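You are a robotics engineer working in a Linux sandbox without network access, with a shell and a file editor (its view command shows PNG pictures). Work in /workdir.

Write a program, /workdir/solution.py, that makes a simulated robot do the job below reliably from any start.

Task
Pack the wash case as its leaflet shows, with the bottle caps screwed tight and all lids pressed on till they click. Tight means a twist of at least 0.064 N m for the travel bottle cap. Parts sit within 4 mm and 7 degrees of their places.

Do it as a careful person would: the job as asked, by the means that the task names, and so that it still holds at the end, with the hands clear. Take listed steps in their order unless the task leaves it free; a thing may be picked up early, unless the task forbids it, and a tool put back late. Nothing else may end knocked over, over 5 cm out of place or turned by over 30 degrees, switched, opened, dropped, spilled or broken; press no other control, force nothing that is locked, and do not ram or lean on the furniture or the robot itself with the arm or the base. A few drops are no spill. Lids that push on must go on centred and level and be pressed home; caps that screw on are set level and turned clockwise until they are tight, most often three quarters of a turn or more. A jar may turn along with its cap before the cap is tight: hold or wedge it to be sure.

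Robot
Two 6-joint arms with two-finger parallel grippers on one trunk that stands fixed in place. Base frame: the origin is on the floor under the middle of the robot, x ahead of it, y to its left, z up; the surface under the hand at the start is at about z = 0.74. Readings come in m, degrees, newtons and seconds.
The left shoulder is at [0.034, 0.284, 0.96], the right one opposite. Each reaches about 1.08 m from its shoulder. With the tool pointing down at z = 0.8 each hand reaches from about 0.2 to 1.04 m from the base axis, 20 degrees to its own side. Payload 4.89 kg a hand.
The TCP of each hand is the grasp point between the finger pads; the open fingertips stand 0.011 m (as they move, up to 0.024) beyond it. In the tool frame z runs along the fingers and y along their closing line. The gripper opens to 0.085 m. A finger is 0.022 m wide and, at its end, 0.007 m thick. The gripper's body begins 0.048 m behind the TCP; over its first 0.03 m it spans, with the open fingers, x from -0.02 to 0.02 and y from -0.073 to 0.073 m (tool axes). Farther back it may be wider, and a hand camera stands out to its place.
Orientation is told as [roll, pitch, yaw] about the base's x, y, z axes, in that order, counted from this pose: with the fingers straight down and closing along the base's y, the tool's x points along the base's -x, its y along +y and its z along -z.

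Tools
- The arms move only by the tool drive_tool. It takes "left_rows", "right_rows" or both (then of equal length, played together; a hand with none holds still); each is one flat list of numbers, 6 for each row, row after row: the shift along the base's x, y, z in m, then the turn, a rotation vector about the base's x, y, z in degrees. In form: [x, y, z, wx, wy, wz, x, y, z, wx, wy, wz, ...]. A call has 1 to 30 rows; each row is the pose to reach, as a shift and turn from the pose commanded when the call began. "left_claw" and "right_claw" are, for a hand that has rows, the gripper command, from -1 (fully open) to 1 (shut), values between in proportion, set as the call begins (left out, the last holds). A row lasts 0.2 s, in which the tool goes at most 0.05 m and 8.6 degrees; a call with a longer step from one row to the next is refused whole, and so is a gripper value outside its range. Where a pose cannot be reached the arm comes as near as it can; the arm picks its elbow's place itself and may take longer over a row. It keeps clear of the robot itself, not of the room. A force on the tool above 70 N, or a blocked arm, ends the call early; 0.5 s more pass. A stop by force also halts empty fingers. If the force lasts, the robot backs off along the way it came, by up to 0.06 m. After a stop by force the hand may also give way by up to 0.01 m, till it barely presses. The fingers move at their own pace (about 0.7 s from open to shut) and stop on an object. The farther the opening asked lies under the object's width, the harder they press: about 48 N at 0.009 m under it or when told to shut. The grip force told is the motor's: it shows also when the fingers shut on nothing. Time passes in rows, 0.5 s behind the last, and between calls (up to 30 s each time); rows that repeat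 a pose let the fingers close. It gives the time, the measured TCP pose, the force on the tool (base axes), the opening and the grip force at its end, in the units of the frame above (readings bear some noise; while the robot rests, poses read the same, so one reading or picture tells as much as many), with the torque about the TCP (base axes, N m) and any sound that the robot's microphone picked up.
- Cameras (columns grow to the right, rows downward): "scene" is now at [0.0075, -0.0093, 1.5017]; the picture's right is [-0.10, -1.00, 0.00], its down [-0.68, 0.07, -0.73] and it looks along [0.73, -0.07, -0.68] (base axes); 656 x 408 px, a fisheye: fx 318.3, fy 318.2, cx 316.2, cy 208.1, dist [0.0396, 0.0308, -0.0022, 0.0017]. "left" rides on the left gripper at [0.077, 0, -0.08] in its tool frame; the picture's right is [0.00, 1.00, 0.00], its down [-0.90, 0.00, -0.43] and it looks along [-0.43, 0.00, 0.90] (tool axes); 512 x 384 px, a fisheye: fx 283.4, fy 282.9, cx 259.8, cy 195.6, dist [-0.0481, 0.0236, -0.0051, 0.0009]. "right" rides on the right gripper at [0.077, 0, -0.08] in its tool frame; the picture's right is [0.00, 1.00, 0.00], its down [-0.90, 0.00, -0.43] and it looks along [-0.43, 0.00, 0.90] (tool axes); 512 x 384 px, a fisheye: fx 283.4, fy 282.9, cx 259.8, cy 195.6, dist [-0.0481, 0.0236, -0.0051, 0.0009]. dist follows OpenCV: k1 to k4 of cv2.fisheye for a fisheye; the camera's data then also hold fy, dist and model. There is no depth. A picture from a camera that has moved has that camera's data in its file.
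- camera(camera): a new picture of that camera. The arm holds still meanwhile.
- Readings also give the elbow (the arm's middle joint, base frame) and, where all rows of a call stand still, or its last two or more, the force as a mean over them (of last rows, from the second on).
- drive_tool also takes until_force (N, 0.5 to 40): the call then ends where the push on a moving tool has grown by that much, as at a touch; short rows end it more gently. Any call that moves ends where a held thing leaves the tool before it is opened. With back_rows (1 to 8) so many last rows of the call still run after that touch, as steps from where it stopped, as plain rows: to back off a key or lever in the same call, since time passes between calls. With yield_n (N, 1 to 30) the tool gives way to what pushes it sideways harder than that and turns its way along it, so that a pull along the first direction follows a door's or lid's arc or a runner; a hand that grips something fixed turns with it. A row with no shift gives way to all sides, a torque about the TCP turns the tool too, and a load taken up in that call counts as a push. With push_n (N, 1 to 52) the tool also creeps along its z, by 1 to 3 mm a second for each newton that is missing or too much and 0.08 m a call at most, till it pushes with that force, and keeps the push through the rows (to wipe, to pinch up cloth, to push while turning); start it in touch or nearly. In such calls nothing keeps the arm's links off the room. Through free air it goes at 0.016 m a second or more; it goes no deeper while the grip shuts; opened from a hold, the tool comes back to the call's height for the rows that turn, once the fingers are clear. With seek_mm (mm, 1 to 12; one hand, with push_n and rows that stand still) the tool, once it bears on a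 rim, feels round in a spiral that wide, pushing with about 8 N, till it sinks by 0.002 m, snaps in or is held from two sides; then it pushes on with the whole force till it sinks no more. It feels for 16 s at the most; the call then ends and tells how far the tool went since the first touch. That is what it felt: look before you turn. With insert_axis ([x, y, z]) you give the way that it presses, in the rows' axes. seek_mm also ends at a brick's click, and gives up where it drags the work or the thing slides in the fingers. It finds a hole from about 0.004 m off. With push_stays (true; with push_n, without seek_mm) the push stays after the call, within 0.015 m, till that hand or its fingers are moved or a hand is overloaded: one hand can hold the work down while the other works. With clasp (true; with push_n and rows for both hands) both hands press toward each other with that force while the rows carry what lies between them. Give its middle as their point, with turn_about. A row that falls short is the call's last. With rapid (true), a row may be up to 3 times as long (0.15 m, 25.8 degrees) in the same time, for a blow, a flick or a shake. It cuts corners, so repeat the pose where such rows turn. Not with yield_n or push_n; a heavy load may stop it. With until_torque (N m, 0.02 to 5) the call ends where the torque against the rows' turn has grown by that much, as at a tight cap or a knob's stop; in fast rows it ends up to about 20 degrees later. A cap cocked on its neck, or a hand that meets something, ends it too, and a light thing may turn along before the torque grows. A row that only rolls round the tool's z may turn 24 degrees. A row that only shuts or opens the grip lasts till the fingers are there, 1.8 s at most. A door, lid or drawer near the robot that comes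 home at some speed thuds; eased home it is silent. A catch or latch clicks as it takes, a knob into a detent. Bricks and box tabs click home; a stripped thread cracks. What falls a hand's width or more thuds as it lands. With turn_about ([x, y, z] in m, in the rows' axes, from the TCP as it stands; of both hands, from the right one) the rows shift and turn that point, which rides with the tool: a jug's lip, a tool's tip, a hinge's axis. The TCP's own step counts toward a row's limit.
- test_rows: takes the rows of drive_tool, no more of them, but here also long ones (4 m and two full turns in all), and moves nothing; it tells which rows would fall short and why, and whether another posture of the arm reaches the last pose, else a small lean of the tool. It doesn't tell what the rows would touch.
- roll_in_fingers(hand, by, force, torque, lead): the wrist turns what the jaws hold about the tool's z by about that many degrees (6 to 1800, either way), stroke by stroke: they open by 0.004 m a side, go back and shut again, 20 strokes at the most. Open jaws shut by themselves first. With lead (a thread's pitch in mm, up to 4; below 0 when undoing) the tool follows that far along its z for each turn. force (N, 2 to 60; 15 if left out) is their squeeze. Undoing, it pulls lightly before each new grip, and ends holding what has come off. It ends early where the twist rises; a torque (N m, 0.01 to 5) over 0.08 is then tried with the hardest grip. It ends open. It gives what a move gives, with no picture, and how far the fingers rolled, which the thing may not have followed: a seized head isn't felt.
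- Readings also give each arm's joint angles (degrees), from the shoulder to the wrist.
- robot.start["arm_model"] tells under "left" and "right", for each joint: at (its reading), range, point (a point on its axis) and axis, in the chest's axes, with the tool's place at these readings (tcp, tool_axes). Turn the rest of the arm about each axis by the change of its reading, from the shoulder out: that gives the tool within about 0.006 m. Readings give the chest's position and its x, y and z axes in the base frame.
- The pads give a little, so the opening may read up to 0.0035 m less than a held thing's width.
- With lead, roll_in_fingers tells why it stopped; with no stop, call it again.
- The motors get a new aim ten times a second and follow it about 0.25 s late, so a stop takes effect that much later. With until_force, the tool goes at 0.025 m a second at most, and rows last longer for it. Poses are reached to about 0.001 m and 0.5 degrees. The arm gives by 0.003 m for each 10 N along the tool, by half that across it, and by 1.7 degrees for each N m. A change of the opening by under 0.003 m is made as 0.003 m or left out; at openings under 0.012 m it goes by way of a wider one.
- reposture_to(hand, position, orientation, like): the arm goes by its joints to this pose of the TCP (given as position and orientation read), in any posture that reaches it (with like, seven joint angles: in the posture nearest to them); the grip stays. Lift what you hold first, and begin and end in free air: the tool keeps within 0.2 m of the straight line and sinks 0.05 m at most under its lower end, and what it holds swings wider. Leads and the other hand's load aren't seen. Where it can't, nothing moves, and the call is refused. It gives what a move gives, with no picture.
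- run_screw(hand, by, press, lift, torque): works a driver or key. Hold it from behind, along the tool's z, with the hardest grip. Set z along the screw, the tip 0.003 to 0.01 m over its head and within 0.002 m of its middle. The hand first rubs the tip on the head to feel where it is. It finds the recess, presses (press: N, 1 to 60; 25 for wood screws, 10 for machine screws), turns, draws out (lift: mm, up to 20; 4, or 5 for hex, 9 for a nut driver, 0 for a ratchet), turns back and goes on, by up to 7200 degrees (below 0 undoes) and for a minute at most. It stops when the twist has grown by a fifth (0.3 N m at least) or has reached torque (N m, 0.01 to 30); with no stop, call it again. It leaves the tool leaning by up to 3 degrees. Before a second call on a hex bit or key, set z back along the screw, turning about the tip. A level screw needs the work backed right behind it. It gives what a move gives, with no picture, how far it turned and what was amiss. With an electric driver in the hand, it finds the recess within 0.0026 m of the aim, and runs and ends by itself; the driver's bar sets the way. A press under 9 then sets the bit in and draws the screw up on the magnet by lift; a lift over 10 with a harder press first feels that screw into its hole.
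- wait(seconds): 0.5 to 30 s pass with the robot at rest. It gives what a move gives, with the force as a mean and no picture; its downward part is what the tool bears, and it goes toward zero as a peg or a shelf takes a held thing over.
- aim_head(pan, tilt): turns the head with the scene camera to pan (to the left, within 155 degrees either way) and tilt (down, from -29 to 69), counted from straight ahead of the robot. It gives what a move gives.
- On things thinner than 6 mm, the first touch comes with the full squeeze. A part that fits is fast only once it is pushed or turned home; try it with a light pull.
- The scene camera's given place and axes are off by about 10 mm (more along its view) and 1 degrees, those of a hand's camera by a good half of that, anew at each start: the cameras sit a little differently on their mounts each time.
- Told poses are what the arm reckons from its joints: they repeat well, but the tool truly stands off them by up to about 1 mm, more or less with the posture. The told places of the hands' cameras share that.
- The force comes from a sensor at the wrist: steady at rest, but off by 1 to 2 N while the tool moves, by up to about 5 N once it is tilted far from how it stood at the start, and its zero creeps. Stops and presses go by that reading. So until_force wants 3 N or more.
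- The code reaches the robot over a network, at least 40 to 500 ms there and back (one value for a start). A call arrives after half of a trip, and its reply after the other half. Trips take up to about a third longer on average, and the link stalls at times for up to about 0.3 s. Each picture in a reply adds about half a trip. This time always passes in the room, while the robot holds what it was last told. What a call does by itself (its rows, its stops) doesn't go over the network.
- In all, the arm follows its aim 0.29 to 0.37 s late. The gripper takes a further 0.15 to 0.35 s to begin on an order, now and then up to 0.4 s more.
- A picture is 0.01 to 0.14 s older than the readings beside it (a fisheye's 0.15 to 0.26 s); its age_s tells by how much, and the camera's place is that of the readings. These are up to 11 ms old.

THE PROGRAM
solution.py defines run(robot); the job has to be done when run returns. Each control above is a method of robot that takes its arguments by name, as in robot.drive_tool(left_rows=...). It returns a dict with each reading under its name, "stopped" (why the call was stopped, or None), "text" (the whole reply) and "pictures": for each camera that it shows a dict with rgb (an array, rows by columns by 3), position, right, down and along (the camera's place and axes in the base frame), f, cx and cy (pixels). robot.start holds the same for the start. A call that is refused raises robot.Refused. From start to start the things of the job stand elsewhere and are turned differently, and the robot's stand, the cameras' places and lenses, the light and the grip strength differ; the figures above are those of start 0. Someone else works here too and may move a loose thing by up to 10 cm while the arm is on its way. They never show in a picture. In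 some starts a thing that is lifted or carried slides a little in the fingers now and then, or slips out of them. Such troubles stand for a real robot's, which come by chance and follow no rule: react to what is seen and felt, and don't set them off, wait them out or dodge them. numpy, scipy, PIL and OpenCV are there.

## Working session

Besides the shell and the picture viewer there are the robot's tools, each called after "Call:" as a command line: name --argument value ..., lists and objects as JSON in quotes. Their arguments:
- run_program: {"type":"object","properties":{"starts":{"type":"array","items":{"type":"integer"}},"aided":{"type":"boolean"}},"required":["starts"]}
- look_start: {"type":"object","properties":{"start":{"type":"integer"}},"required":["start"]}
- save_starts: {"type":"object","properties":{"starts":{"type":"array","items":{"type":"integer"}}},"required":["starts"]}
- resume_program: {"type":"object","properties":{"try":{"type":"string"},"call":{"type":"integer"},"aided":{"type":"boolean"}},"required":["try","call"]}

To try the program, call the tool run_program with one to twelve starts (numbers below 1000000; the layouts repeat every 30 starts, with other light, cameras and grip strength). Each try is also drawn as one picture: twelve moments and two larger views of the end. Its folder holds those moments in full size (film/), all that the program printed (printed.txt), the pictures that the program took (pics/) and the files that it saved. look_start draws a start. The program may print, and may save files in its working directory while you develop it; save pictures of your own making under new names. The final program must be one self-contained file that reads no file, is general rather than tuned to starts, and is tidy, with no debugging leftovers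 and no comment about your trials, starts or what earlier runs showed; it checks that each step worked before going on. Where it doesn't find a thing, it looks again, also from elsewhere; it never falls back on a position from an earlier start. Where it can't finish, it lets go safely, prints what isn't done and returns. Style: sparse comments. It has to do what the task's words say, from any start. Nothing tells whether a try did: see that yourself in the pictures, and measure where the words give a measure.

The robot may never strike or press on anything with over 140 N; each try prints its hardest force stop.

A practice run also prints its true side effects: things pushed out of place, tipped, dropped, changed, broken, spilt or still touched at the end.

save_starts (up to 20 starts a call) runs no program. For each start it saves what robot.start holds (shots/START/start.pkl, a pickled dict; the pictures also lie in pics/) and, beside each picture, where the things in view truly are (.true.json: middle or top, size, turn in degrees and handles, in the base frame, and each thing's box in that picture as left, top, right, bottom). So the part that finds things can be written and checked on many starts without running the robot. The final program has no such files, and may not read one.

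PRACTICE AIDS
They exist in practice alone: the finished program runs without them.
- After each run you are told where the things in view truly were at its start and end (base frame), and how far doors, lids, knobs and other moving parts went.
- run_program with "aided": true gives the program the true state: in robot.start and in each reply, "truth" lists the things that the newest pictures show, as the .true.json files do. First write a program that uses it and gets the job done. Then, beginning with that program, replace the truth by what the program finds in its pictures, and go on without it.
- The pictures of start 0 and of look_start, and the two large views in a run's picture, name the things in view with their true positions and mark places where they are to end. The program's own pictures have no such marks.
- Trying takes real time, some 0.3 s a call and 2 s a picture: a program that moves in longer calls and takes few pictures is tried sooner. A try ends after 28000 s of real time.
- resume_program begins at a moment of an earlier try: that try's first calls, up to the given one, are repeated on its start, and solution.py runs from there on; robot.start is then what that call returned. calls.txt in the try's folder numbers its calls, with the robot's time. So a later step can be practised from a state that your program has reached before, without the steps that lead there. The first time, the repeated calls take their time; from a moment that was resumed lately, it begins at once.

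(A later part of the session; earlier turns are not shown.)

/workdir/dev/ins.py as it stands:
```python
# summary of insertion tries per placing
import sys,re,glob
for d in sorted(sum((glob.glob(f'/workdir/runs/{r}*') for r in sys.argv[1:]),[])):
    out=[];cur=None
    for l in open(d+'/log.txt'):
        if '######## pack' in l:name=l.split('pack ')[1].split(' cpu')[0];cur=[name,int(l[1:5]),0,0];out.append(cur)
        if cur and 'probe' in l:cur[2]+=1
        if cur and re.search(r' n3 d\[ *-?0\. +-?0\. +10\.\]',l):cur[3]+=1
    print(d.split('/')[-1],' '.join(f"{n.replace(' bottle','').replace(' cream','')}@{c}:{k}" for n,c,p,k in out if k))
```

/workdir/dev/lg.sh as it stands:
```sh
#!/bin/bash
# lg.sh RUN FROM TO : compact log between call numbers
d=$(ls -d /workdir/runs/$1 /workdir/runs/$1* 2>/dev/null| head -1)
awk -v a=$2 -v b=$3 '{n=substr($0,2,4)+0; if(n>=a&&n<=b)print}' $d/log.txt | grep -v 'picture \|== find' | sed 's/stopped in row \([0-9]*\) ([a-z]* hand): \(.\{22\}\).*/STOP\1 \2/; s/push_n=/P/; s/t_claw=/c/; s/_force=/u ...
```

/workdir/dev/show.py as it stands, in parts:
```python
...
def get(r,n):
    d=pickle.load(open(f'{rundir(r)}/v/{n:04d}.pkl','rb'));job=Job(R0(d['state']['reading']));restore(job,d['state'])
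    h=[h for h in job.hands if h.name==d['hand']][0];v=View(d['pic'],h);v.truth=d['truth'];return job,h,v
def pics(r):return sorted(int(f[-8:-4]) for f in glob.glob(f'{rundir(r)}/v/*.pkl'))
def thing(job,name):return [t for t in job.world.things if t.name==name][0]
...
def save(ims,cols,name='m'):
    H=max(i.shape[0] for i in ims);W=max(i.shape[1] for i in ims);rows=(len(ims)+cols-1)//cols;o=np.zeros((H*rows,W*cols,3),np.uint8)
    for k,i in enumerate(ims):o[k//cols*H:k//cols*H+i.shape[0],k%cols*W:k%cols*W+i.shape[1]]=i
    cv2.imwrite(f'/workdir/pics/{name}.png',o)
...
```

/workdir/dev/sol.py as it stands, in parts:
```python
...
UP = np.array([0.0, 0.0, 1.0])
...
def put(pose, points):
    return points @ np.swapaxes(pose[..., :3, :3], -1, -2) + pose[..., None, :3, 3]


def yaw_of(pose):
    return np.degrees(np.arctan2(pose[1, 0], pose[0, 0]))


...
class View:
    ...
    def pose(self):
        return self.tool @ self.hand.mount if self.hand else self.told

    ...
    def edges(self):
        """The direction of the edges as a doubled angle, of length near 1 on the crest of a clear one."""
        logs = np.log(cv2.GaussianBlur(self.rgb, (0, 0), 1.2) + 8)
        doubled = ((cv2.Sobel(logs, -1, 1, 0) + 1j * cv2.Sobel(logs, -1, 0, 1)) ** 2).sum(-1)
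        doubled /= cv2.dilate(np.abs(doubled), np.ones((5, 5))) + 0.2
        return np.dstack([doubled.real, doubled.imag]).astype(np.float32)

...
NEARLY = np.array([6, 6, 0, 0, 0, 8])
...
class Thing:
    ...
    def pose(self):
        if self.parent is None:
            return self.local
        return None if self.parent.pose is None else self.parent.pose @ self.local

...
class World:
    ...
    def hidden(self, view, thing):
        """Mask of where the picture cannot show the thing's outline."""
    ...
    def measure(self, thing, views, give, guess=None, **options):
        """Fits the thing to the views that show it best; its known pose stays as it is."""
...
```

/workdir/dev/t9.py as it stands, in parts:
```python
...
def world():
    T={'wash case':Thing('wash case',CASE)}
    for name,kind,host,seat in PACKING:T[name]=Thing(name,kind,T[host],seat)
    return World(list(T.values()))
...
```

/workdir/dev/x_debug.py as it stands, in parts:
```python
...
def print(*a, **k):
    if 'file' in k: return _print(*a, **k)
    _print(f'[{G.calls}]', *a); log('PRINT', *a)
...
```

```bash
cd /workdir/dev; ./lg.sh 022_start3 426 472 'zzz' | cut -c1-170
```

```text
426 r n16 d[-85.38 -145.57 0.82] w[-0.11 0.04 111.46] c-0.788 -> p [696.4 -240.5 882.] o [0. 0.3 128.1] F [1.3 -0.3 -0.7] T [0.08, 0.19, -0.04] g75.7/0 
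427 errs wash case:[-0.6 -0.32 0. 0.44]
428 r n1 d[-1.58 1.1 0.] w[0.07 0.06 0.08] -> p [694.9 -239.5 882.1] o [0. 0.3 128.1] F [1.8 0.1 -0.4] T [0.02, 0.24, -0.03] g75.7/0 
429 r n20 d[0.04 -0.01 -87.71] w[0.07 0.06 0.04] uf7 -> p [695.1 -239.5 794.4] o [0. -0.2 128.1] F [0.5 -0.4 -0.3] T [0.06, 0.06, -0.02] g75.7/0 
430 errs wash case:[-0.6 -0.32 0. 0.44] soap dish lid:[-2.24 -3.83 -0.2 1.28]
431 r n1 d[-0.16 -0.52 0.] w[-0.05 -0.04 0.03] -> p [695. -240.6 794.5] o [0. -0.2 128.1] F [0.4 -0.1 -0.5] T [0.02, 0.05, -0.05] g75.7/0 
432 r n8 d[-0.03 0.17 -25.96] w[-0.05 -0.04 0.03] uf7 -> p [695.2 -240.3 768.5] o [0. -0.2 128.1] F [0.6 -0.8 -0.4] T [0.15, 0.07, -0.01] g75.7/0 
433 r n5 d[0. 0. 0.] w[0. 0. 0.] c-0.353 -> p [695.2 -240.3 768.7] o [0. -0.2 128.1] F [0.8 -0.6 -0.1] T [0.09, 0.15, 0.0] g61.9/24 
434 fit soap give1.0 65/65=0.93 move [-0.75 0. 0.] [0. 0. -0.02]
434 == place right
435 r n7 d[0. 0. 128.17] w[0. 0. -0.] -> p [694.9 -240.2 896.8] o [0. -0.2 128.1] F [1. -0.6 -1.8] T [0.12, 0.15, -0.04] g61.9/23 
436 r n16 d[100.72 148.69 -0.03] w[0.11 -0.03 -111.65] -> p [795.4 -91. 896.6] o [0. -0.2 16.8] F [0.3 -1. -0.9] T [0.16, 0.02, -0.05] g61.9/24 
437 fit wash case give6 85/87=0.92 move [0.26 0.28 0.] [0. 0. -0.07]
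437 errs wash case:[-0.34 -0.04 0. 0.37] soap:[0.05 0.81 -0.1 -0.11] soap dish lid:[-2.24 -3.83 -0.2 1.28]
438 r n1 d[0.27 0.17 0.03] w[0. -0. -0.16] -> p [795.4 -91.1 896.7] o [0. -0.2 16.8] F [0.4 -1. -1.2] T [0.15, 0.04, -0.05] g61.9/24 
439 r n7 d[0.14 -0.02 -59.] w[-0. 0. -0.11] -> p [796. -91.3 837.5] o [0. -0.2 16.3] F [1. -0.5 -1.] T [0.09, 0.13, -0.04] g61.9/24 
440 fit wash case give6 85/89=0.90 move [-0.06 0.07 0.] [0. 0. 0.13]
440 errs wash case:[-0.4 0.03 0. 0.5] soap:[-0.34 0.5 -0.2 0.39] soap dish lid:[-2.24 -3.83 -0.2 1.28]
440 fit soap dish give0.7 12/22=0.44 move [-0.17 0.26 0.] [0. 0. -0.05]
441 r n6 d[0.04 0.08 -19.94] w[0. -0. 0.17] uf6 -> p [795.9 -91.1 817.3] o [0. -0.2 16.3] F [0.7 -0.9 -0.9] T [0.15, 0.08, -0.02] g61.9/24 
442 r n2 d[0.01 -0.01 -1.38] w[0. -0. 0.08] -> p [796.1 -91.2 816.3] o [0. -0.2 16.8] F [1.4 -0.1 -0.8] T [0.03, 0.17, -0.02] g61.9/24 
443 r n8 d[-0.05 0.02 -6.03] w[-0. 0. -0.07] -> p [795.9 -91.3 810.7] o [0. -0.2 16.8] F [0.9 -0.4 -0.7] T [0.07, 0.13, 0.0] g61.9/24 
444 r n8 d[0. 0. -9.5] w[0. -0. -0.] uf5 -> p [796. -91. 803.4] o [0. -0.2 16.8] F [0.8 -0.5 0.9] T [0.09, 0.12, -0.05] g61.9/24 STOP8 the force on the tool 
445 r n5 d[0. 0. 0.] w[0. 0. 0.] c-0.565 -> p [796. -91. 803.4] o [0. -0.2 16.8] F [0.8 -0.4 0.1] T [0.07, 0.12, -0.04] g67.1/0 
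446 r n7 d[0. 0. 81.83] w[0. 0. 0.] -> p [795.9 -91.1 884.9] o [0. -0.2 16.8] F [1.3 -0.3 -1.2] T [0.07, 0.18, -0.05] g67.1/0 
447 fit wash case give6 100/103=0.93 move [0.2 -0.16 0.] [0. 0. -0.1]
447 errs wash case:[-0.2 -0.13 0. 0.4] soap dish lid:[-2.24 -3.83 -0.2 1.28]
447 fit soap give0.7 74/90=0.78 move [0.99 -0.49 0.] [0. 0. -0.33]
447 ######## pack soap dish lid cpu 27
447 == pick soap dish lid right Hold(width=80, tips=10, yaw=90, aside=19, cost=0.6333333333333333) angles [-90. 12. 0.] cost 5.2
448 r n11 d[-156.95 -307.37 -4.07] w[0.64 12.43 -39.37] c-1 -> p [639. -398.3 880.9] o [-0.1 12. -22.9] F [1.1 -0.5 -0.7] T [0.09, 0.19, -0.05] g85.3/0 
449 errs wash case:[-0.2 -0.13 0. 0.4]
450 r n1 d[3.07 4.38 0.] w[0.03 -0.01 -0.82] -> p [642.3 -393.8 881.1] o [-0.1 12. -23.4] F [1. -2. -0.8] T [0.31, 0.18, -0.1] g85.3/0 
451 r n21 d[-0.07 -0.06 -92.44] w[0.03 -0.01 -0.06] uf7 -> p [641.7 -394. 788.9] o [-0.1 12. -23.4] F [1. -1.6 -0.1] T [0.24, 0.14, -0.09] g85.3/0 
452 errs wash case:[-0.2 -0.13 0. 0.4]
453 r n1 d[1.31 -0.51 0.] w[0.03 -0.01 0.21] -> p [643.4 -394.8 788.7] o [-0.1 12. -23.4] F [0.1 -1.5 -0.3] T [0.24, 0.02, -0.07] g85.3/0 
454 r n7 d[-0.04 0.09 -23.69] w[0.03 -0.01 0.02] uf7 -> p [643.4 -394.5 765.1] o [-0.1 12. -23.4] F [0.9 -1.6 -0.1] T [0.24, 0.12, -0.08] g85.3/0 
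455 r n5 d[0. 0. 0.] w[0. 0. 0.] c-0.694 -> p [643.4 -394.5 765.5] o [-0.1 12. -23.4] F [1.2 -1.1 0.3] T [0.16, 0.14, -0.05] g80.1/42 
456 fit soap dish lid give1.0 42/75=0.53 move [0.15 -0.07 0.] [0. 0. -0.2]
456 == place right
457 r n7 d[0. 0. 128.47] w[0. 0. 0.01] -> p [643. -394.4 893.7] o [-0.1 12. -23.4] F [-0.1 -1.7 -2.] T [0.28, 0.06, -0.1] g80.1/42 
458 r n11 d[150.93 303.29 -0.06] w[-0.05 0. 40.04] -> p [794. -91.2 893.5] o [0.2 12. 16.7] F [0.3 -1.3 -1.3] T [0.19, 0.08, -0.07] g80.1/42 
459 fit wash case give6 79/80=0.93 move [-0.02 0.22 0.] [0. 0. 0.14]
459 errs wash case:[-0.22 0.09 0. 0.53] soap dish lid:[2.47 1.38 -0.2 0.52]
460 r n1 d[-15.75 -4.63 0.] w[-0.08 -0.03 0.17] -> p [778.4 -95.9 893.3] o [0.2 11.9 16.7] F [0.5 -1.4 -1.3] T [0.18, 0.12, -0.09] g80.1/42 
461 r n7 d[-0.01 0.02 -58.94] w[-0.09 0. 0.04] -> p [778.2 -96.1 834.5] o [0.2 11.9 16.7] F [0.6 -1.2 -1.5] T [0.18, 0.14, -0.08] g80.1/42 
462 fit wash case give6 72/74=0.91 move [0.16 -0.06 0.] [0. 0. 0.03]
462 errs wash case:[-0.05 0.03 0. 0.56] soap dish lid:[1.69 0.49 -0.17 0.52]
462 fit soap dish give0.7 7/9=0.50 move [0.06 0.22 0.] [0. 0. -0.02]
463 r n7 d[0.24 0.01 -20.] w[-0.09 0. 0.08] uf6 -> p [778.2 -96. 814.2] o [-0.1 12.1 17.] F [0.4 -1.7 -0.3] T [0.25, 0.06, -0.09] g80.1/42 
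464 r n2 d[0.1 0.03 -1.41] w[0.01 -0.03 -0.05] -> p [778.2 -95.9 813.1] o [-0.1 12.1 17.] F [1. -1.3 -1.1] T [0.19, 0.16, -0.1] g80.1/42 
465 r n8 d[0.1 0. -6.03] w[0.01 -0.03 -0.05] -> p [779.5 -95.7 810.] o [-0.1 11.6 17.] F [-0.2 -1.8 4.5] T [0.24, 0.03, -0.06] g80.1/42 
466 r n3 d[0. 0. 10.] w[-0. 0. 0.02] -> p [778.5 -95.9 817.] o [-0.1 12.1 17.] F [1. -1.5 -2.3] T [0.2, 0.22, -0.1] g80.1/42 
467 r n4 d[0.76 0.25 17.5] w[0.01 -0.03 -0.06] -> p [779.5 -95.8 834.4] o [-0.1 12.1 17.] F [-0.2 -1.1 -1.8] T [0.16, 0.03, -0.1] g80.1/42 
468 fit wash case give6 73/75=0.91 move [-0.07 0.07 0.] [0. 0. -0.06]
468 errs wash case:[-0.12 0.11 0. 0.51] soap dish lid:[1.93 0.82 -0.33 -0.12]
468 fit soap dish give0.7 8/11=0.50 move [0.15 -0. 0.] [0. 0. 0.03]
469 r n6 d[-0.19 0.15 -19.97] w[0.01 -0.03 -0.1] uf6 -> p [779.4 -95.6 815.] o [-0.1 12.1 17.] F [1. -1. -0.9] T [0.14, 0.17, -0.06] g80.1/42 
470 r n2 d[-0.07 0.02 -1.65] w[0.01 -0.03 -0.07] -> p [779.3 -95.8 812.7] o [-0.1 12.1 17.] F [0.7 -1.1 -0.4] T [0.18, 0.11, -0.07] g80.1/42 
471 r n7 d[-0.04 0.08 -5.91] w[0.01 -0.03 -0.07] -> p [780.2 -95.2 810.] o [-0.1 11.6 16.5] F [-1.2 -1.7 4.3] T [0.23, -0.09, -0.05] g80.1/42 
472 r n3 d[0. 0. 10.] w[-0. 0. 0.02] -> p [779.2 -95.4 816.8] o [-0.1 12.1 16.5] F [0. -1.9 -1.7] T [0.27, 0.05, -0.1] g80.1/42 
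```

```bash
cd /workdir/dev; ./lg.sh 022_start3 569 614 'zzz' | cut -c1-170
```

```text
569 r n4 d[0. 0. 35.] w[0. 0. 0.] -> p [797.9 -90.1 847.9] o [0. 0. -73.3] F [1.4 -1.6 -1.5] T [0.25, 0.19, -0.09] g0.0/32 
569 ######## pack wash case lid cpu 36
570 r n3 d[0. 0. 44.34] w[0. 0. 0.] -> p [797.5 -90.2 891.7] o [0. 0. -73.3] F [0.6 -1.2 -1.2] T [0.19, 0.06, -0.03] g0.0/32 
571 r n21 d[11.6 55.66 1.1] w[-1.21 7.83 164.01] c0.353 -> p [809.7 -34.4 892.8] o [0.2 5.2 91.2] F [0.2 -1.4 -1.1] T [0.21, 0.0, -0.06] g28.1/0 
572 r n4 d[1.1 5.3 -0.25] w[-0.52 -0.08 15.64] c0.353 -> p [810.5 -29.1 892.6] o [0.1 6. 106.7] F [1.2 -0.9 -1.7] T [0.14, 0.17, -0.05] g28.1/0 
573 fit wash case give6 109/113=0.92 move [0.07 -0.12 0.] [0. 0. -0.01]
573 errs wash case:[-0.14 -0.31 0. 0.52]
573 == pick wash case lid right Hold(width=13.5, tips=94, yaw=0.0, aside=0.0, cost=0.0) angles [180. 6. 0.] cost 0.6
574 r n21 d[87.33 -215.39 0.07] w[-0.03 -0.01 -169.32] c0.353 -> p [897.7 -244.7 892.8] o [0. 6.1 -62.6] F [1.3 -1.3 -0.4] T [0.21, 0.2, -0.02] g28.1/0 
575 r n12 d[41.59 -102.57 0.03] w[0. 0.01 -80.62] c0.353 -> p [939. -347.5 892.2] o [-0.2 6. -143.1] F [0.8 -0.3 -0.1] T [0.04, 0.09, -0.02] g28.1/0 
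576 errs wash case:[-0.14 -0.31 0. 0.52]
577 r n1 d[1.94 0.33 0.] w[-0.05 -0.04 -0.27] -> p [941.3 -346.4 892.3] o [0.2 5.6 -143.6] F [0.3 -0.8 0.2] T [0.11, 0.04, -0.02] g28.1/0 
578 r n3 d[-0.02 -0.15 -1.08] w[0.12 -0.06 0.02] uf7 -> p [941.2 -346.7 891.9] o [-0.1 6. -143.6] F [0.6 -0.7 0.] T [0.1, 0.08, -0.04] g28.1/0 
579 errs wash case:[-0.14 -0.31 0. 0.52]
580 r n1 d[0.21 0.05 0.] w[-0.02 -0.02 -0.15] -> p [941.2 -346.7 891.9] o [-0.1 6. -143.6] F [0.5 -0.8 -0.1] T [0.11, 0.05, -0.04] g28.1/0 
581 r n9 d[0.07 -0.03 -32.2] w[-0.02 -0.02 -0.04] uf7 -> p [941.1 -346.7 858.8] o [-0.1 6. -143.6] F [1.1 -0.8 0.4] T [0.15, 0.16, -0.01] g28.1/0 
582 r n5 d[0. 0. 0.] w[0. 0. 0.] c1 -> p [941.2 -346.7 858.8] o [-0.1 6.1 -143.6] F [1.3 -0.5 0.8] T [0.15, -0.03, 0.0] g14.0/43 
583 fit wash case lid give1.0 12/45=0.24 move [0.28 -0.56 0.] [-0. -0. 0.03]
583 == place right
584 r n7 d[0. 0. 127.51] w[0. -0. 0.] -> p [941.1 -346.4 987.2] o [-0.1 6.1 -143.6] F [1. 0. -2.] T [0.04, 0.08, -0.03] g14.0/43 
585 r n21 d[-90.24 220.59 -0.06] w[0.03 0.08 169.55] -> p [851.1 -126.2 986.9] o [0.1 6.1 25.8] F [1.8 -1.9 -2.7] T [0.24, 0.32, -0.07] g14.0/42 
586 r n12 d[-42.97 105.04 -0.06] w[-0.03 -0.01 80.73] -> p [808. -21.3 986.7] o [0.1 6.1 106.5] F [0.9 -1.7 -2.9] T [0.2, 0.1, -0.06] g14.0/43 
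587 errs wash case:[-0.14 -0.31 0. 0.52] wash case lid:[9.17 -30.5 -0.1 -0.63]
588 r n1 d[2.45 -8.06 0.03] w[0.02 -0.06 0.05] -> p [810.9 -28.9 986.9] o [0.1 6.1 106.5] F [0.3 -0.5 -3.1] T [0.02, 0.01, -0.05] g14.0/42 
589 r n8 d[-0.13 -0.08 -70.03] w[0.02 -0.06 0.04] -> p [810.6 -29.8 916.4] o [0. 6. 106.5] F [0.3 -0.7 -2.] T [0.09, 0.13, 0.01] g14.0/43 
590 SLID? [0.08 0. 1.92] [0. 0. -0.]
590 errs wash case:[-0.14 -0.31 0. 0.52] wash case lid:[5.84 -21.87 6.6 0.38]
591 r n6 d[-0.04 0.19 -19.88] w[-0.02 -0.04 0.04] uf6 -> p [811. -29.8 906.7] o [-0.1 6.2 106.4] F [0.3 -0.6 -2.7] T [-0.05, 0.02, -0.05] g14.0/43 STOP5 the force on the 
592 r n2 d[-0.52 0.63 -11.4] w[0.1 0.03 0.23] -> p [811. -29.5 904.8] o [-0.2 5.9 106.4] F [0.1 -3.7 11.7] T [-0.06, 0.04, -0.06] g14.0/43 
593 r n14 d[-0.52 0.33 -15.5] w[-0.22 0.04 0.22] -> p [812.7 -29.2 902.9] o [-0.7 6. 107.1] F [1.4 -4.4 34.3] T [-0.04, 0.13, 0.09] g14.0/44 
594 r n3 d[0. 0. 10.] w[-0. 0. 0.01] -> p [812.4 -29.1 902.5] o [-0.5 6. 107.1] F [3.4 -3.4 18.2] T [0.05, -0.04, 0.08] g14.0/43 
595 r n4 d[-2.67 0.18 14.3] w[-0.21 0.35 -0.52] -> p [807.5 -28.1 904.9] o [0.5 6.1 106.6] F [0.9 -0.7 -2.8] T [0.13, 0.02, -0.07] g14.0/43 
596 errs wash case:[2.86 -3.31 0. -0.48] shampoo bottle:[4.2 -3.2 0.5] shower gel bottle:[2.14 -3.21 0.5] conditioner bottle:[2.37 -4.46 0.5] shampoo bottle's cap:[4.2 -3
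597 r n4 d[2.23 -0.82 -8.1] w[0.17 -0.57 0.09] uf6 -> p [808.7 -28.6 902.8] o [0.2 5.9 106.8] F [0.4 -0.7 0.2] T [0.12, -0.09, -0.02] g14.0/43 STOP3 the force on the tool
598 r n2 d[1.03 -0.32 -7.5] w[-0.11 -0.34 -0.14] -> p [809.2 -28.3 902.5] o [0.2 5.9 107.1] F [-2. -1.9 11.6] T [0.08, 0.03, 0.27] g14.0/43 
599 r n12 d[0.53 -0.62 -13.2] w[-0.1 -0.34 -0.44] -> p [809.7 -29.3 885.9] o [0. 6.3 106.1] F [-1.1 -2.9 6.2] T [0.13, 0.34, -0.06] g14.0/42 
600 r n7 d[0. 0. -9.] w[0. 0. -0.] uf5 -> p [809.7 -29.3 885.9] o [0. 6.4 106.1] F [-0.2 -1.7 0.7] T [0.29, 0.0, 0.06] g14.0/43 STOP4 the force on the tool 
601 r n5 d[0. 0. 0.] w[0. 0. 0.] c0.576 -> p [809.7 -29.3 885.9] o [0. 6.4 106.1] F [0.5 -1.1 -0.9] T [0.16, 0.05, -0.03] g18.5/0 
602 r n4 d[0. 0. 32.55] w[0. 0. 0.] -> p [809.7 -29. 918.2] o [0. 6.4 106.1] F [0.2 -0.6 -1.2] T [0.07, 0.0, -0.05] g18.5/0 
603 errs wash case:[4.86 -15.31 0. 0.52] shampoo bottle:[5.2 -15.2 0.5] shower gel bottle:[4.14 -14.21 0.5] conditioner bottle:[5.37 -15.46 0.5] shampoo bottle's cap:[5.2
603 fit wash case lid give0.7 32/90=0.34 move [-0.95 -0.27 0.] [0. 0. -0.48]
603 == press wash case lid
604 r n21 d[1.06 -1. -0.89] w[3.45 -7.7 -163.77] c1 -> p [811. -30.1 917.1] o [-0.1 0.6 -58.] F [0.8 -0.7 -0.5] T [0.11, 0.1, -0.03] g0.0/31 
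605 r n4 d[0.1 -0.1 -0.25] w[-0.51 -0.23 -15.62] c1 -> p [811.5 -29.9 917.4] o [-0.1 0. -73.5] F [0.3 -0.9 -0.6] T [0.15, 0.03, -0.04] g0.0/30 
606 errs wash case:[4.86 -15.31 0. 0.52] shampoo bottle:[5.2 -15.2 0.5] shower gel bottle:[4.14 -14.21 0.5] conditioner bottle:[5.37 -15.46 0.5] shampoo bottle's cap:[5.2
607 r n2 d[-0.19 -0.12 -8.05] w[0.01 -0.03 0.] uf6 -> p [811. -30.3 908.9] o [-0.1 0. -73.5] F [0.8 -0.5 -0.2] T [0.1, 0.08, -0.01] g0.0/31 
608 r n8 d[-0.04 -0. -11.9] w[0.01 -0.03 0.] uf5 -> p [811. -30.3 908.6] o [-0.1 0. -73.5] F [1.5 -0.2 0.9] T [0.05, 0.18, 0.0] g0.0/33 STOP5 the force on the tool 
609 r n6 d[0. 0. 0.] w[0. 0. 0.] P20 -> p [810.9 -30.2 908.4] o [0.3 -0.3 -73.5] F [-2.1 -1.7 20.7] T [-0.11, 0.28, 0.0] g0.0/33 
610 r n6 d[0. 0. 0.] w[0. 0. 0.] P32 -> p [810.8 -30.1 908.4] o [0.4 -0.5 -73.5] F [-3.8 -2.1 31.4] T [-0.22, 0.29, 0.02] g0.0/32 
611 r n6 d[0. 0. 0.] w[0. 0. 0.] P43 -> p [810.8 -30.5 908.4] o [0.6 -0.6 -73.4] F [-6. -3. 43.5] T [-0.32, 0.33, 0.04] g0.0/32 
612 r n6 d[0. 0. 0.] w[0. 0. 0.] P52 -> p [810.8 -30.5 908.4] o [0.8 -0.8 -73.4] F [-7.5 -3.5 52.1] T [-0.41, 0.39, 0.02] g0.0/33 
613 r n6 d[0. 0. 0.] w[0. 0. 0.] P52 -> p [810.8 -30.5 908.4] o [0.8 -0.8 -73.4] F [-7.6 -3.4 52.1] T [-0.44, 0.35, 0.02] g0.0/33 
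614 r n4 d[0. 0. 35.] w[0. -0. 0.] -> p [810.7 -30.4 912.8] o [-0.1 0. -73.5] F [0.9 -0.7 -0.8] T [0.13, 0.12, -0.05] g0.0/31 
614 PRINT the wash case lid does not click home; trying again
614 == press wash case lid
```

```bash
cd /workdir/dev; python3 show.py 022_start3 576 579 583 456 459 462; python3 - <<'E'
from show import *
for n in (573,576,579,583,587):
    job,h,v=get('022_start3',n);print(n,[(u['centre'],u['yaw']) for u in v.truth if u['name']=='wash case lid'])
E
```

```text
573 [([0.941, -0.347, 0.797], 37.0)]
576 [([0.941, -0.347, 0.797], 37.0)]
579 [([0.941, -0.347, 0.797], 37.0)]
583 [([0.917, -0.365, 0.797], 37.0)]
587 [([0.799, 0.008, 0.925], -73.0)]
```

View /workdir/pics/m.png

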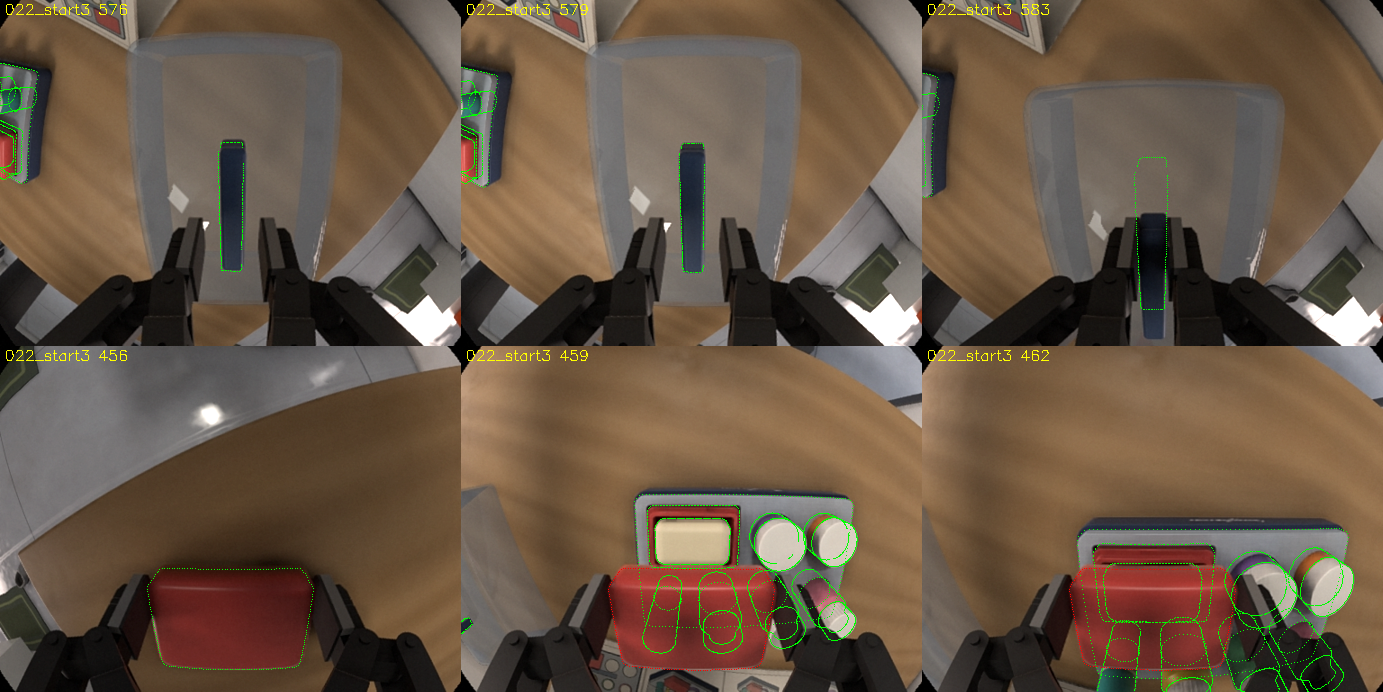

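```bash
cd /workdir/dev; python3 - <<'E'
from show import *
np.set_printoptions(precision=2)
ims=[]
for n in (449,452,456,507,510,514):
    if n not in pics('022_start3'):print([p for p in pics('022_start3') if 500<p<545]);continue
for n in (449,452,456,462):
    job,h,v=get('022_start3',n);t=thing(job,'soap dish lid');u=[u for u in v.truth if u['name']==t.name][0]
    f=job.world.measure(t,[v],NEARLY,reach=8);print(n,u['centre'],u['yaw'],put(f.pose,UP[None]*.0108)[0]*1e3,yaw_of(f.pose),f.share,h.pose[:3,3])
    ims.append(edges(v,t.kind,f.pose,job.world.hidden(v,t),s=5 if n==449 else 3,size=700,reach=4,gain=1.6))
save(ims,2)
E
```

```text
[504, 511, 516, 519, 522, 526, 529, 532, 538, 544]
[504, 511, 516, 519, 522, 526, 529, 532, 538, 544]
[504, 511, 516, 519, 522, 526, 529, 532, 538, 544]
449 [0.659, -0.402, 0.751] -114.0 [ 659.7  -401.69  750.8 ] 66.40825024892612 0.7263157894736842 [ 0.64 -0.4   0.88]
452 [0.659, -0.402, 0.751] -114.0 [ 660.94 -402.12  750.8 ] 66.6815251719052 0.6 [ 0.64 -0.39  0.79]
456 [0.659, -0.402, 0.751] -114.0 [ 661.35 -401.57  750.8 ] 66.01264620926261 0.5802469135802469 [ 0.64 -0.39  0.77]
462 [0.795, -0.091, 0.82] -74.0 [795.24 -90.54 819.83] 106.91919662450809 0.7241379310344828 [ 0.78 -0.1   0.83]
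```

View /workdir/pics/m.png

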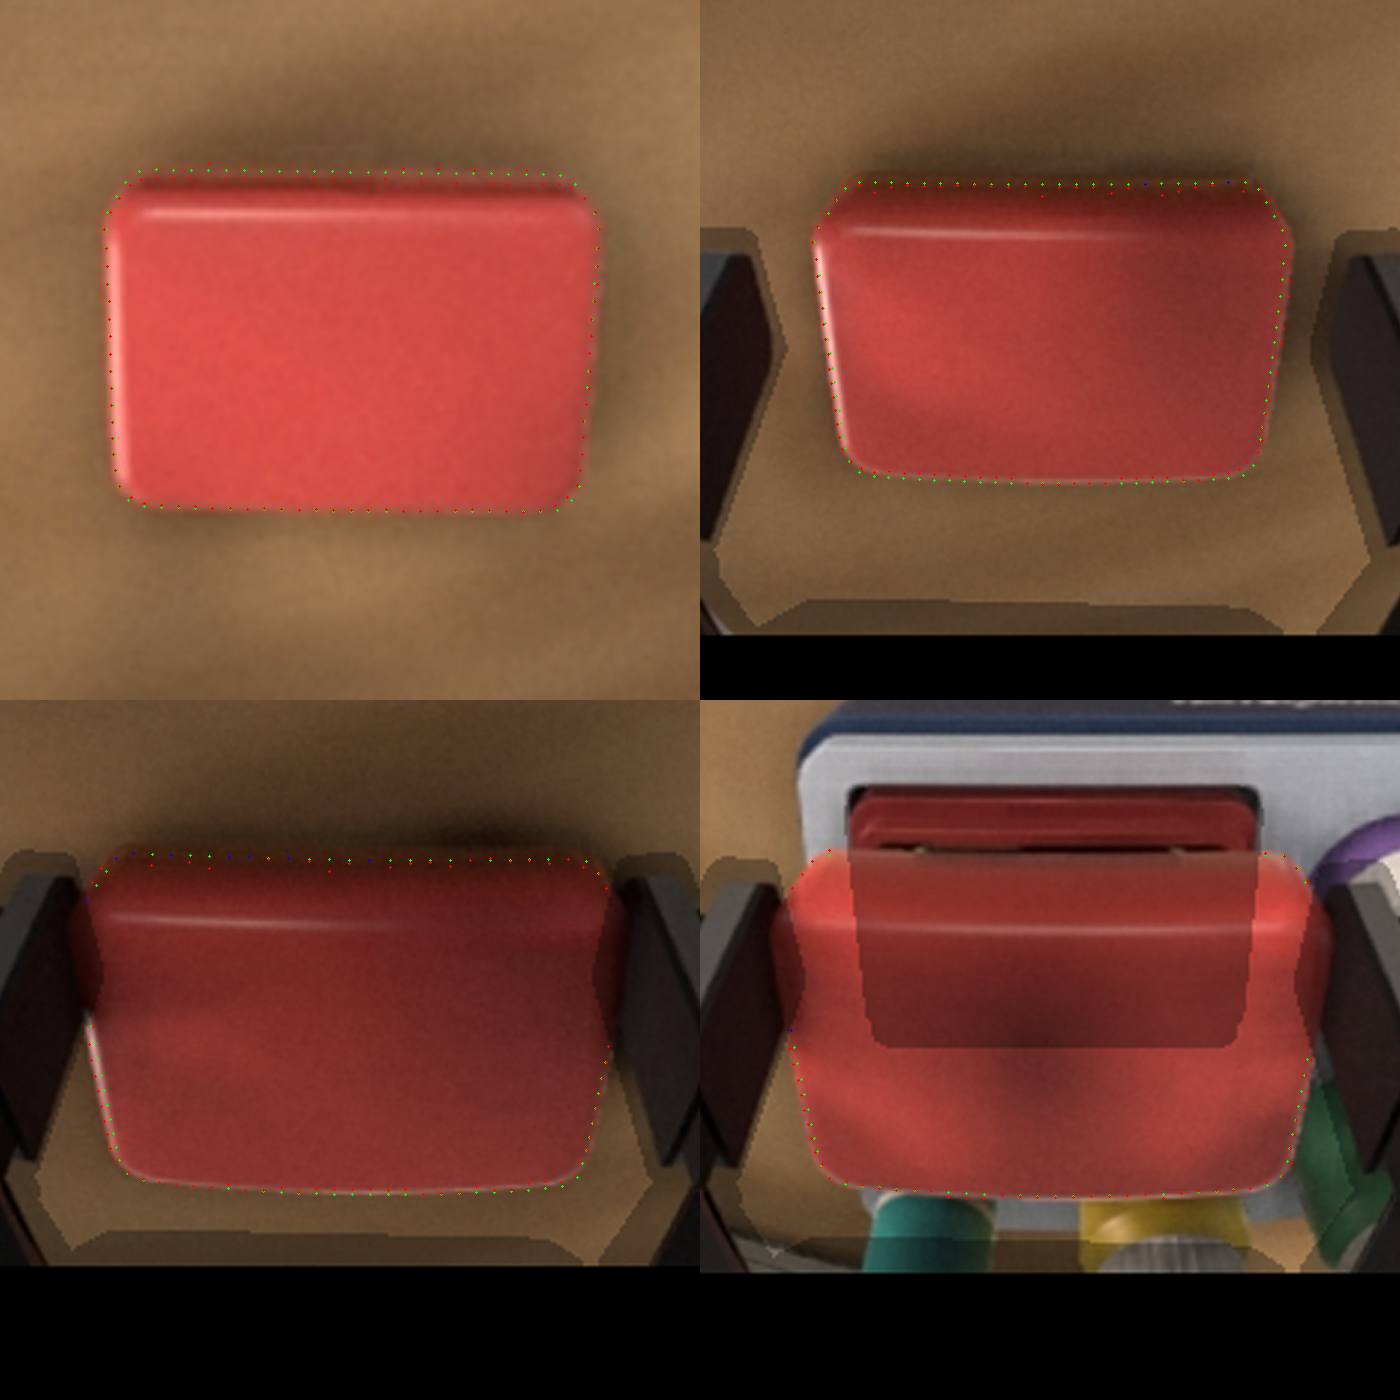

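```bash
cd /workdir; grep -l "seek" runs/*/solution.py dev/*.py 2>/dev/null; python3 dev/ins.py 019 020; cd dev; ./lg.sh 022_start3 463 560 'fit \| n[2346] d\|n1 d' | cut -c1-150 | grep -v "n7 d\[.*-\(19\|20\)" | head -60
```

```text
runs/006_start0/solution.py
dev/e3.py
019_start0 
020_start1 shampoo@26:1 conditioner@72:12 soap dish lid@443:12 wash case lid@549:3
020_start2 soap dish lid@369:2
020_start3 toothbrush tube@205:72
020_start4 conditioner@64:12 soap dish@403:1 wash case lid@476:4
020_start6 day pot@233:1 soap dish lid@368:12
020_start7 night pot@246:2 wash case lid@407:3
020_start8 soap dish@327:13 wash case lid@487:15
020_start9 conditioner@64:8
465 r n8 d[0.1 0. -6.03] w[0.01 -0.03 -0.05] -> p [779.5 -95.7 810.] o [-0.1 11.6 17.] F [-0.2 -1.8 4.5] T [0.24, 0.03, -0.06] g80.1/42 
468 errs wash case:[-0.12 0.11 0. 0.51] soap dish lid:[1.93 0.82 -0.33 -0.12]
471 r n7 d[-0.04 0.08 -5.91] w[0.01 -0.03 -0.07] -> p [780.2 -95.2 810.] o [-0.1 11.6 16.5] F [-1.2 -1.7 4.3] T [0.23, -0.09, -0.05] g80.1/42 
474 errs wash case:[-0.17 0.14 0. 0.54] soap dish lid:[1.88 1.35 0.07 0.38]
477 r n8 d[-0.01 0.1 -6.06] w[0.03 0.1 -0.04] -> p [779.2 -94.8 810.3] o [-0.2 11.8 16.5] F [0.3 -1.5 5.4] T [0.18, 0.12, -0.06] g80.1/41 
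480 errs wash case:[-0.29 0.51 0. 0.49] shower gel bottle:[-1.99 1.59 0.5] shower gel bottle's cap:[-1.99 1.59 0.25] soap dish lid:[1.47 1.36 -0. 0.68
483 r n8 d[-0.11 0.05 -6.09] w[-0. 0. -0.01] -> p [778.5 -96.1 810.2] o [-0.1 11.6 16.8] F [-0.5 -2.4 5.1] T [0.32, -0.04, -0.07] g80.1/42 
486 errs wash case:[-0.32 0.16 0. 0.5] soap dish lid:[1.82 0.7 -0.1 0.18]
489 r n7 d[-0.03 -0.11 -5.94] w[0. 0. -0.04] -> p [779.6 -95.4 809.7] o [-0.1 11.5 15.9] F [0. -1.9 4.] T [0.29, 0.0, -0.03] g80.1/42 
492 errs wash case:[-0.18 -0.08 0. 0.52] soap dish lid:[2.06 0.29 -0.07 0.08]
495 r n8 d[0.01 -0.04 -6.15] w[-0.01 0.03 0.06] -> p [780.2 -96.1 810.] o [-0.1 11.5 17.7] F [-0.4 -1.3 4.5] T [0.17, -0.09, -0.06] g80.1/42 
498 errs wash case:[-0.15 0.27 0. 0.52] soap dish lid:[2.19 1.1 -0.27 -0.22]
501 r n7 d[0.09 0.1 -5.97] w[-0.01 0.03 -0.03] -> p [780.5 -96.6 810.3] o [0.1 11.8 17.] F [-0.6 -1.8 4.7] T [0.27, 0.18, -0.05] g80.1/42 
504 errs wash case:[0.11 0.11 0. 0.42] soap dish lid:[2.21 0.75 -0.2 0.34]
507 r n8 d[0.06 -0.09 -6.06] w[-0.01 0.03 -0.01] -> p [780.4 -96. 810.] o [0.1 11.6 15.6] F [0.3 -0.5 4.1] T [0.3, 0.06, -0.03] g80.1/42 
508 == set_down right 
510 r n15 d[-104.31 23.43 0.15] w[-0. -0. -105.39] -> p [675.6 -72.3 893.5] o [-0.2 12.1 -89.8] F [1.2 -1.1 -0.6] T [0.21, 0.15, 0.01] g80.1/42 
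511 errs wash case:[0.11 0.11 0. 0.42] soap dish lid:[-0.37 -2.56 -0.23 0.1]
512 r n25 d[0.1 -0.11 -120.] w[-0.03 -0.03 -0.01] uf5 -> p [675.8 -72.9 773.8] o [-0.1 12.1 -89.8] F [0.7 -1.4 -0.2] T [0.21, 0.07, -0.01] g80.1/42 
513 r n10 d[0.04 0.07 -14.09] w[-0.03 -0. -0.02] uf5 -> p [676.2 -73.1 765.4] o [-0.2 12.1 -89.8] F [1.3 -0.9 1.6] T [0.09, 0.12, 0.02] g80.1/42 STOP9
514 r n5 d[0. 0. 0.] w[0. 0. 0.] c-0.988 -> p [676.1 -73.1 765.4] o [-0.2 12.1 -89.8] F [0.9 -0.9 1.1] T [0.1, 0.11, 0.02] g85.3/0 
515 r n8 d[0. 0. 115.85] w[0. 0. 0.] -> p [676.3 -73.1 880.8] o [-0.2 12.1 -89.8] F [1.2 -1.5 0.3] T [0.23, 0.16, -0.01] g85.3/0 
516 errs wash case:[0.11 0.11 0. 0.42]
516 PRINT the soap dish lid does not go in; trying again
516 == pick soap dish lid right Hold(width=80, tips=10, yaw=90, aside=-19, cost=0.6333333333333333) angles [90. 12. 0.] cost 5.2
517 r n20 d[-0.25 -34.64 -0.03] w[0.24 -0.17 163.42] c-1 -> p [676. -107.7 881.3] o [-0.1 11.8 73.4] F [1.3 -0.1 -1.4] T [0.0, 0.2, -0.08] g85.3/0 
519 errs wash case:[0.11 0.11 0. 0.42]
521 r n21 d[-0.04 -0.13 -92.47] w[0. -0. 0.06] uf7 -> p [675.8 -107.9 788.4] o [0. 12. 89.3] F [0.6 -0.9 -1.4] T [0.11, 0.08, -0.05] g85.3/0 
522 errs wash case:[0.11 0.11 0. 0.42]
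524 r n7 d[-0.05 0.04 -23.56] w[0. 0. -0.06] uf7 -> p [675.3 -109. 765.2] o [0. 12. 90.4] F [1. -1. -1.2] T [0.13, 0.16, -0.06] g85.3/0 
525 r n5 d[0. 0. 0.] w[0. 0. 0.] c-0.694 -> p [675.3 -109. 765.6] o [0. 12. 90.] F [1.1 -0.8 -1.5] T [0.1, 0.17, -0.05] g80.1/42 
526 == place right
527 r n7 d[0. 0. 128.54] w[-0. -0. 0.] -> p [675.5 -109. 893.5] o [0. 12. 90.] F [0.8 -0.5 -1.7] T [0.04, 0.1, -0.06] g80.1/42 
528 r n11 d[118.81 17.62 0.03] w[0. -0. -73.76] -> p [794.1 -91.5 893.6] o [0.3 11.7 16.5] F [1. -1.7 -2.3] T [0.23, 0.21, -0.11] g80.1/42 
529 errs wash case:[0.26 -0.15 0. 0.5] soap dish lid:[-0.1 0.4 -0.1 0.58]
531 r n7 d[0.21 0.08 -58.85] w[0.05 0.05 0.02] -> p [778.6 -96.3 835.] o [-0.2 12. 16.4] F [0.5 -1.5 -1.8] T [0.22, 0.12, -0.08] g80.1/42 
532 errs wash case:[-0.2 -0.05 0. 0.39] soap dish lid:[0.37 0.46 0.2 0.59]
535 r n8 d[-0.02 -0.01 -6.03] w[-0.05 -0.05 -0.02] -> p [778. -95.9 810.] o [-0.1 11.7 16.4] F [-0.5 -1.4 3.7] T [0.11, -0.13, -0.11] g80.1/42 
538 errs wash case:[0.01 0.13 0. 0.42] soap dish lid:[-0.41 0.75 -0.17 0.6]
541 r n7 d[0.02 0.03 -5.97] w[-0.05 -0.05 -0.01] -> p [779. -96.5 810.5] o [0. 12.1 16.5] F [-0.7 -2. 5.3] T [0.2, 0.2, -0.07] g80.1/42 
544 errs wash case:[-0.01 0.28 0. 0.64] soap dish lid:[-0.28 0.52 -0.23 0.64]
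547 r n8 d[0.06 0.06 -6.] w[0.01 -0.03 0.05] -> p [778.2 -96.4 810.1] o [0.2 11.8 16.7] F [-0.5 -1.6 5.3] T [0.42, 0.2, -0.03] g80.1/42 
550 errs wash case:[-0.11 0.28 0. 0.36] soap dish lid:[0.1 0.32 0.17 0.66]
553 r n7 d[-0.03 0.12 -5.91] w[0.01 0.07 -0.04] -> p [779.1 -94.8 810.5] o [0. 11.8 16.6] F [0.3 -1.7 5.1] T [0.22, 0.29, -0.08] g80.1/42 
556 errs wash case:[0.03 0.21 0. 0.55] soap dish lid:[-0.22 0.86 -0.37 0.72]
559 r n8 d[0.09 -0.03 -6.03] w[0.01 0.07 0.01] -> p [778.3 -95.9 806.6] o [0. 12.1 16.6] F [0.8 -1.3 -1.4] T [0.18, 0.17, -0.07] g80.1/41 
560 r n5 d[0. 0. -6.] w[-0. -0. -0.] uf5 -> p [778.4 -96. 804.9] o [0. 12.2 16.6] F [1. -0.7 -0.5] T [0.1, 0.11, -0.05] g80.1/42 STOP5 the force on th
```

```bash
cd /workdir; grep -n -B12 -A12 "seek" dev/e3.py | cut -c1-200 | head -70; grep -n -i -A3 "seek" runs/006_start0/printed.txt | cut -c1-330 | head -30
```

```text
4-    R=pose(-90)
5-    b.move(h,[.791,.211,.93],R,claw=-.4);b.show(h)
6-    b.pic(h,'a0')
7-    b.move(h,[.791,.211,.808],v=.02);b.show(h)
8-    b.grip(h,.032);b.show(h,'grip');b.extra()
9-    b.move(h,[.791,.211,.88],v=.02);b.show(h)
10-    b.pic(h,'a1');b.truth('conditioner',cam=h)
11-    x,y=casept(.030,.0323)
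12-    b.move(h,[x,y,.88]);b.move(h,[x,y,.848],v=.02,hold=2);b.show(h)
13-    b.pic(h,'a2');b.truth('conditioner','wash case',cam=h)
14-    b.move(h,[x,y,.805],v=.004,until_force=5);b.show(h,'down');b.extra()
15-    b.pic(h,'a3');b.truth('conditioner','wash case',cam=h)
16:    b.move(h,hold=3,push_n=12,seek_mm=4);b.show(h,'seek');b.extra()
17-    b.pic(h,'a4');b.truth('conditioner','wash case',cam=h)
18-    b.grip(h,.05);b.show(h,'open')
19-    b.move(h,[x,y,.90]);b.pic(h,'a5');b.truth('conditioner','wash case',cam=h)
20-    b.move(h,[.87,.24,.90],pose(0));b.show(h)
21-    b.move(h,[.87,.24,.767],v=.02);b.show(h)
22-    b.grip(h,.024);b.show(h,'grip');b.extra()
23-    b.move(h,[.87,.24,.90],v=.02);b.pic(h,'a6');b.truth('cap',cam=h)
24-    b.move(h,[x,y,.90],pose(-90));b.move(h,[x,y,.865],hold=2);b.show(h)
25-    b.pic(h,'a7');b.truth('cap','conditioner',cam=h)
26-    b.move(h,[x,y,.83],v=.003,until_force=4);b.show(h,'down');b.extra()
27-    b.pic(h,'a8');b.truth('cap','conditioner',cam=h)
16:seek t 36.5 left [0.8169, -0.0367, 0.8138] [0.2, -0.2, -90.7] F [0.7, 0.6, 8.7] T [-0.01, 0.05, -0.03] w 0.0361 18.1 stop None {'the left tool went since the first touch': [0.0003, -0.0002, -0.0022]}
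17-   TEXT ["left joints allow a turn about the tool's z of: [100.0, -240.0]", 'the left tool went since the first touch: [0.0003, -0.0002, -0.0022]']
18-    {'name': 'wash case', 'centre': [0.788, -0.004, 0.757], 'yaw': -94.0, 'tilt': 0, 'foot_top_z': [0.74, 0.774]}
19-    {'name': 'conditioner bottle', 'centre': [0.818, -0.036, 0.79], 'yaw': -27.0, 'tilt': 0, 'foot_top_z': [0.748, 0.831]}
```

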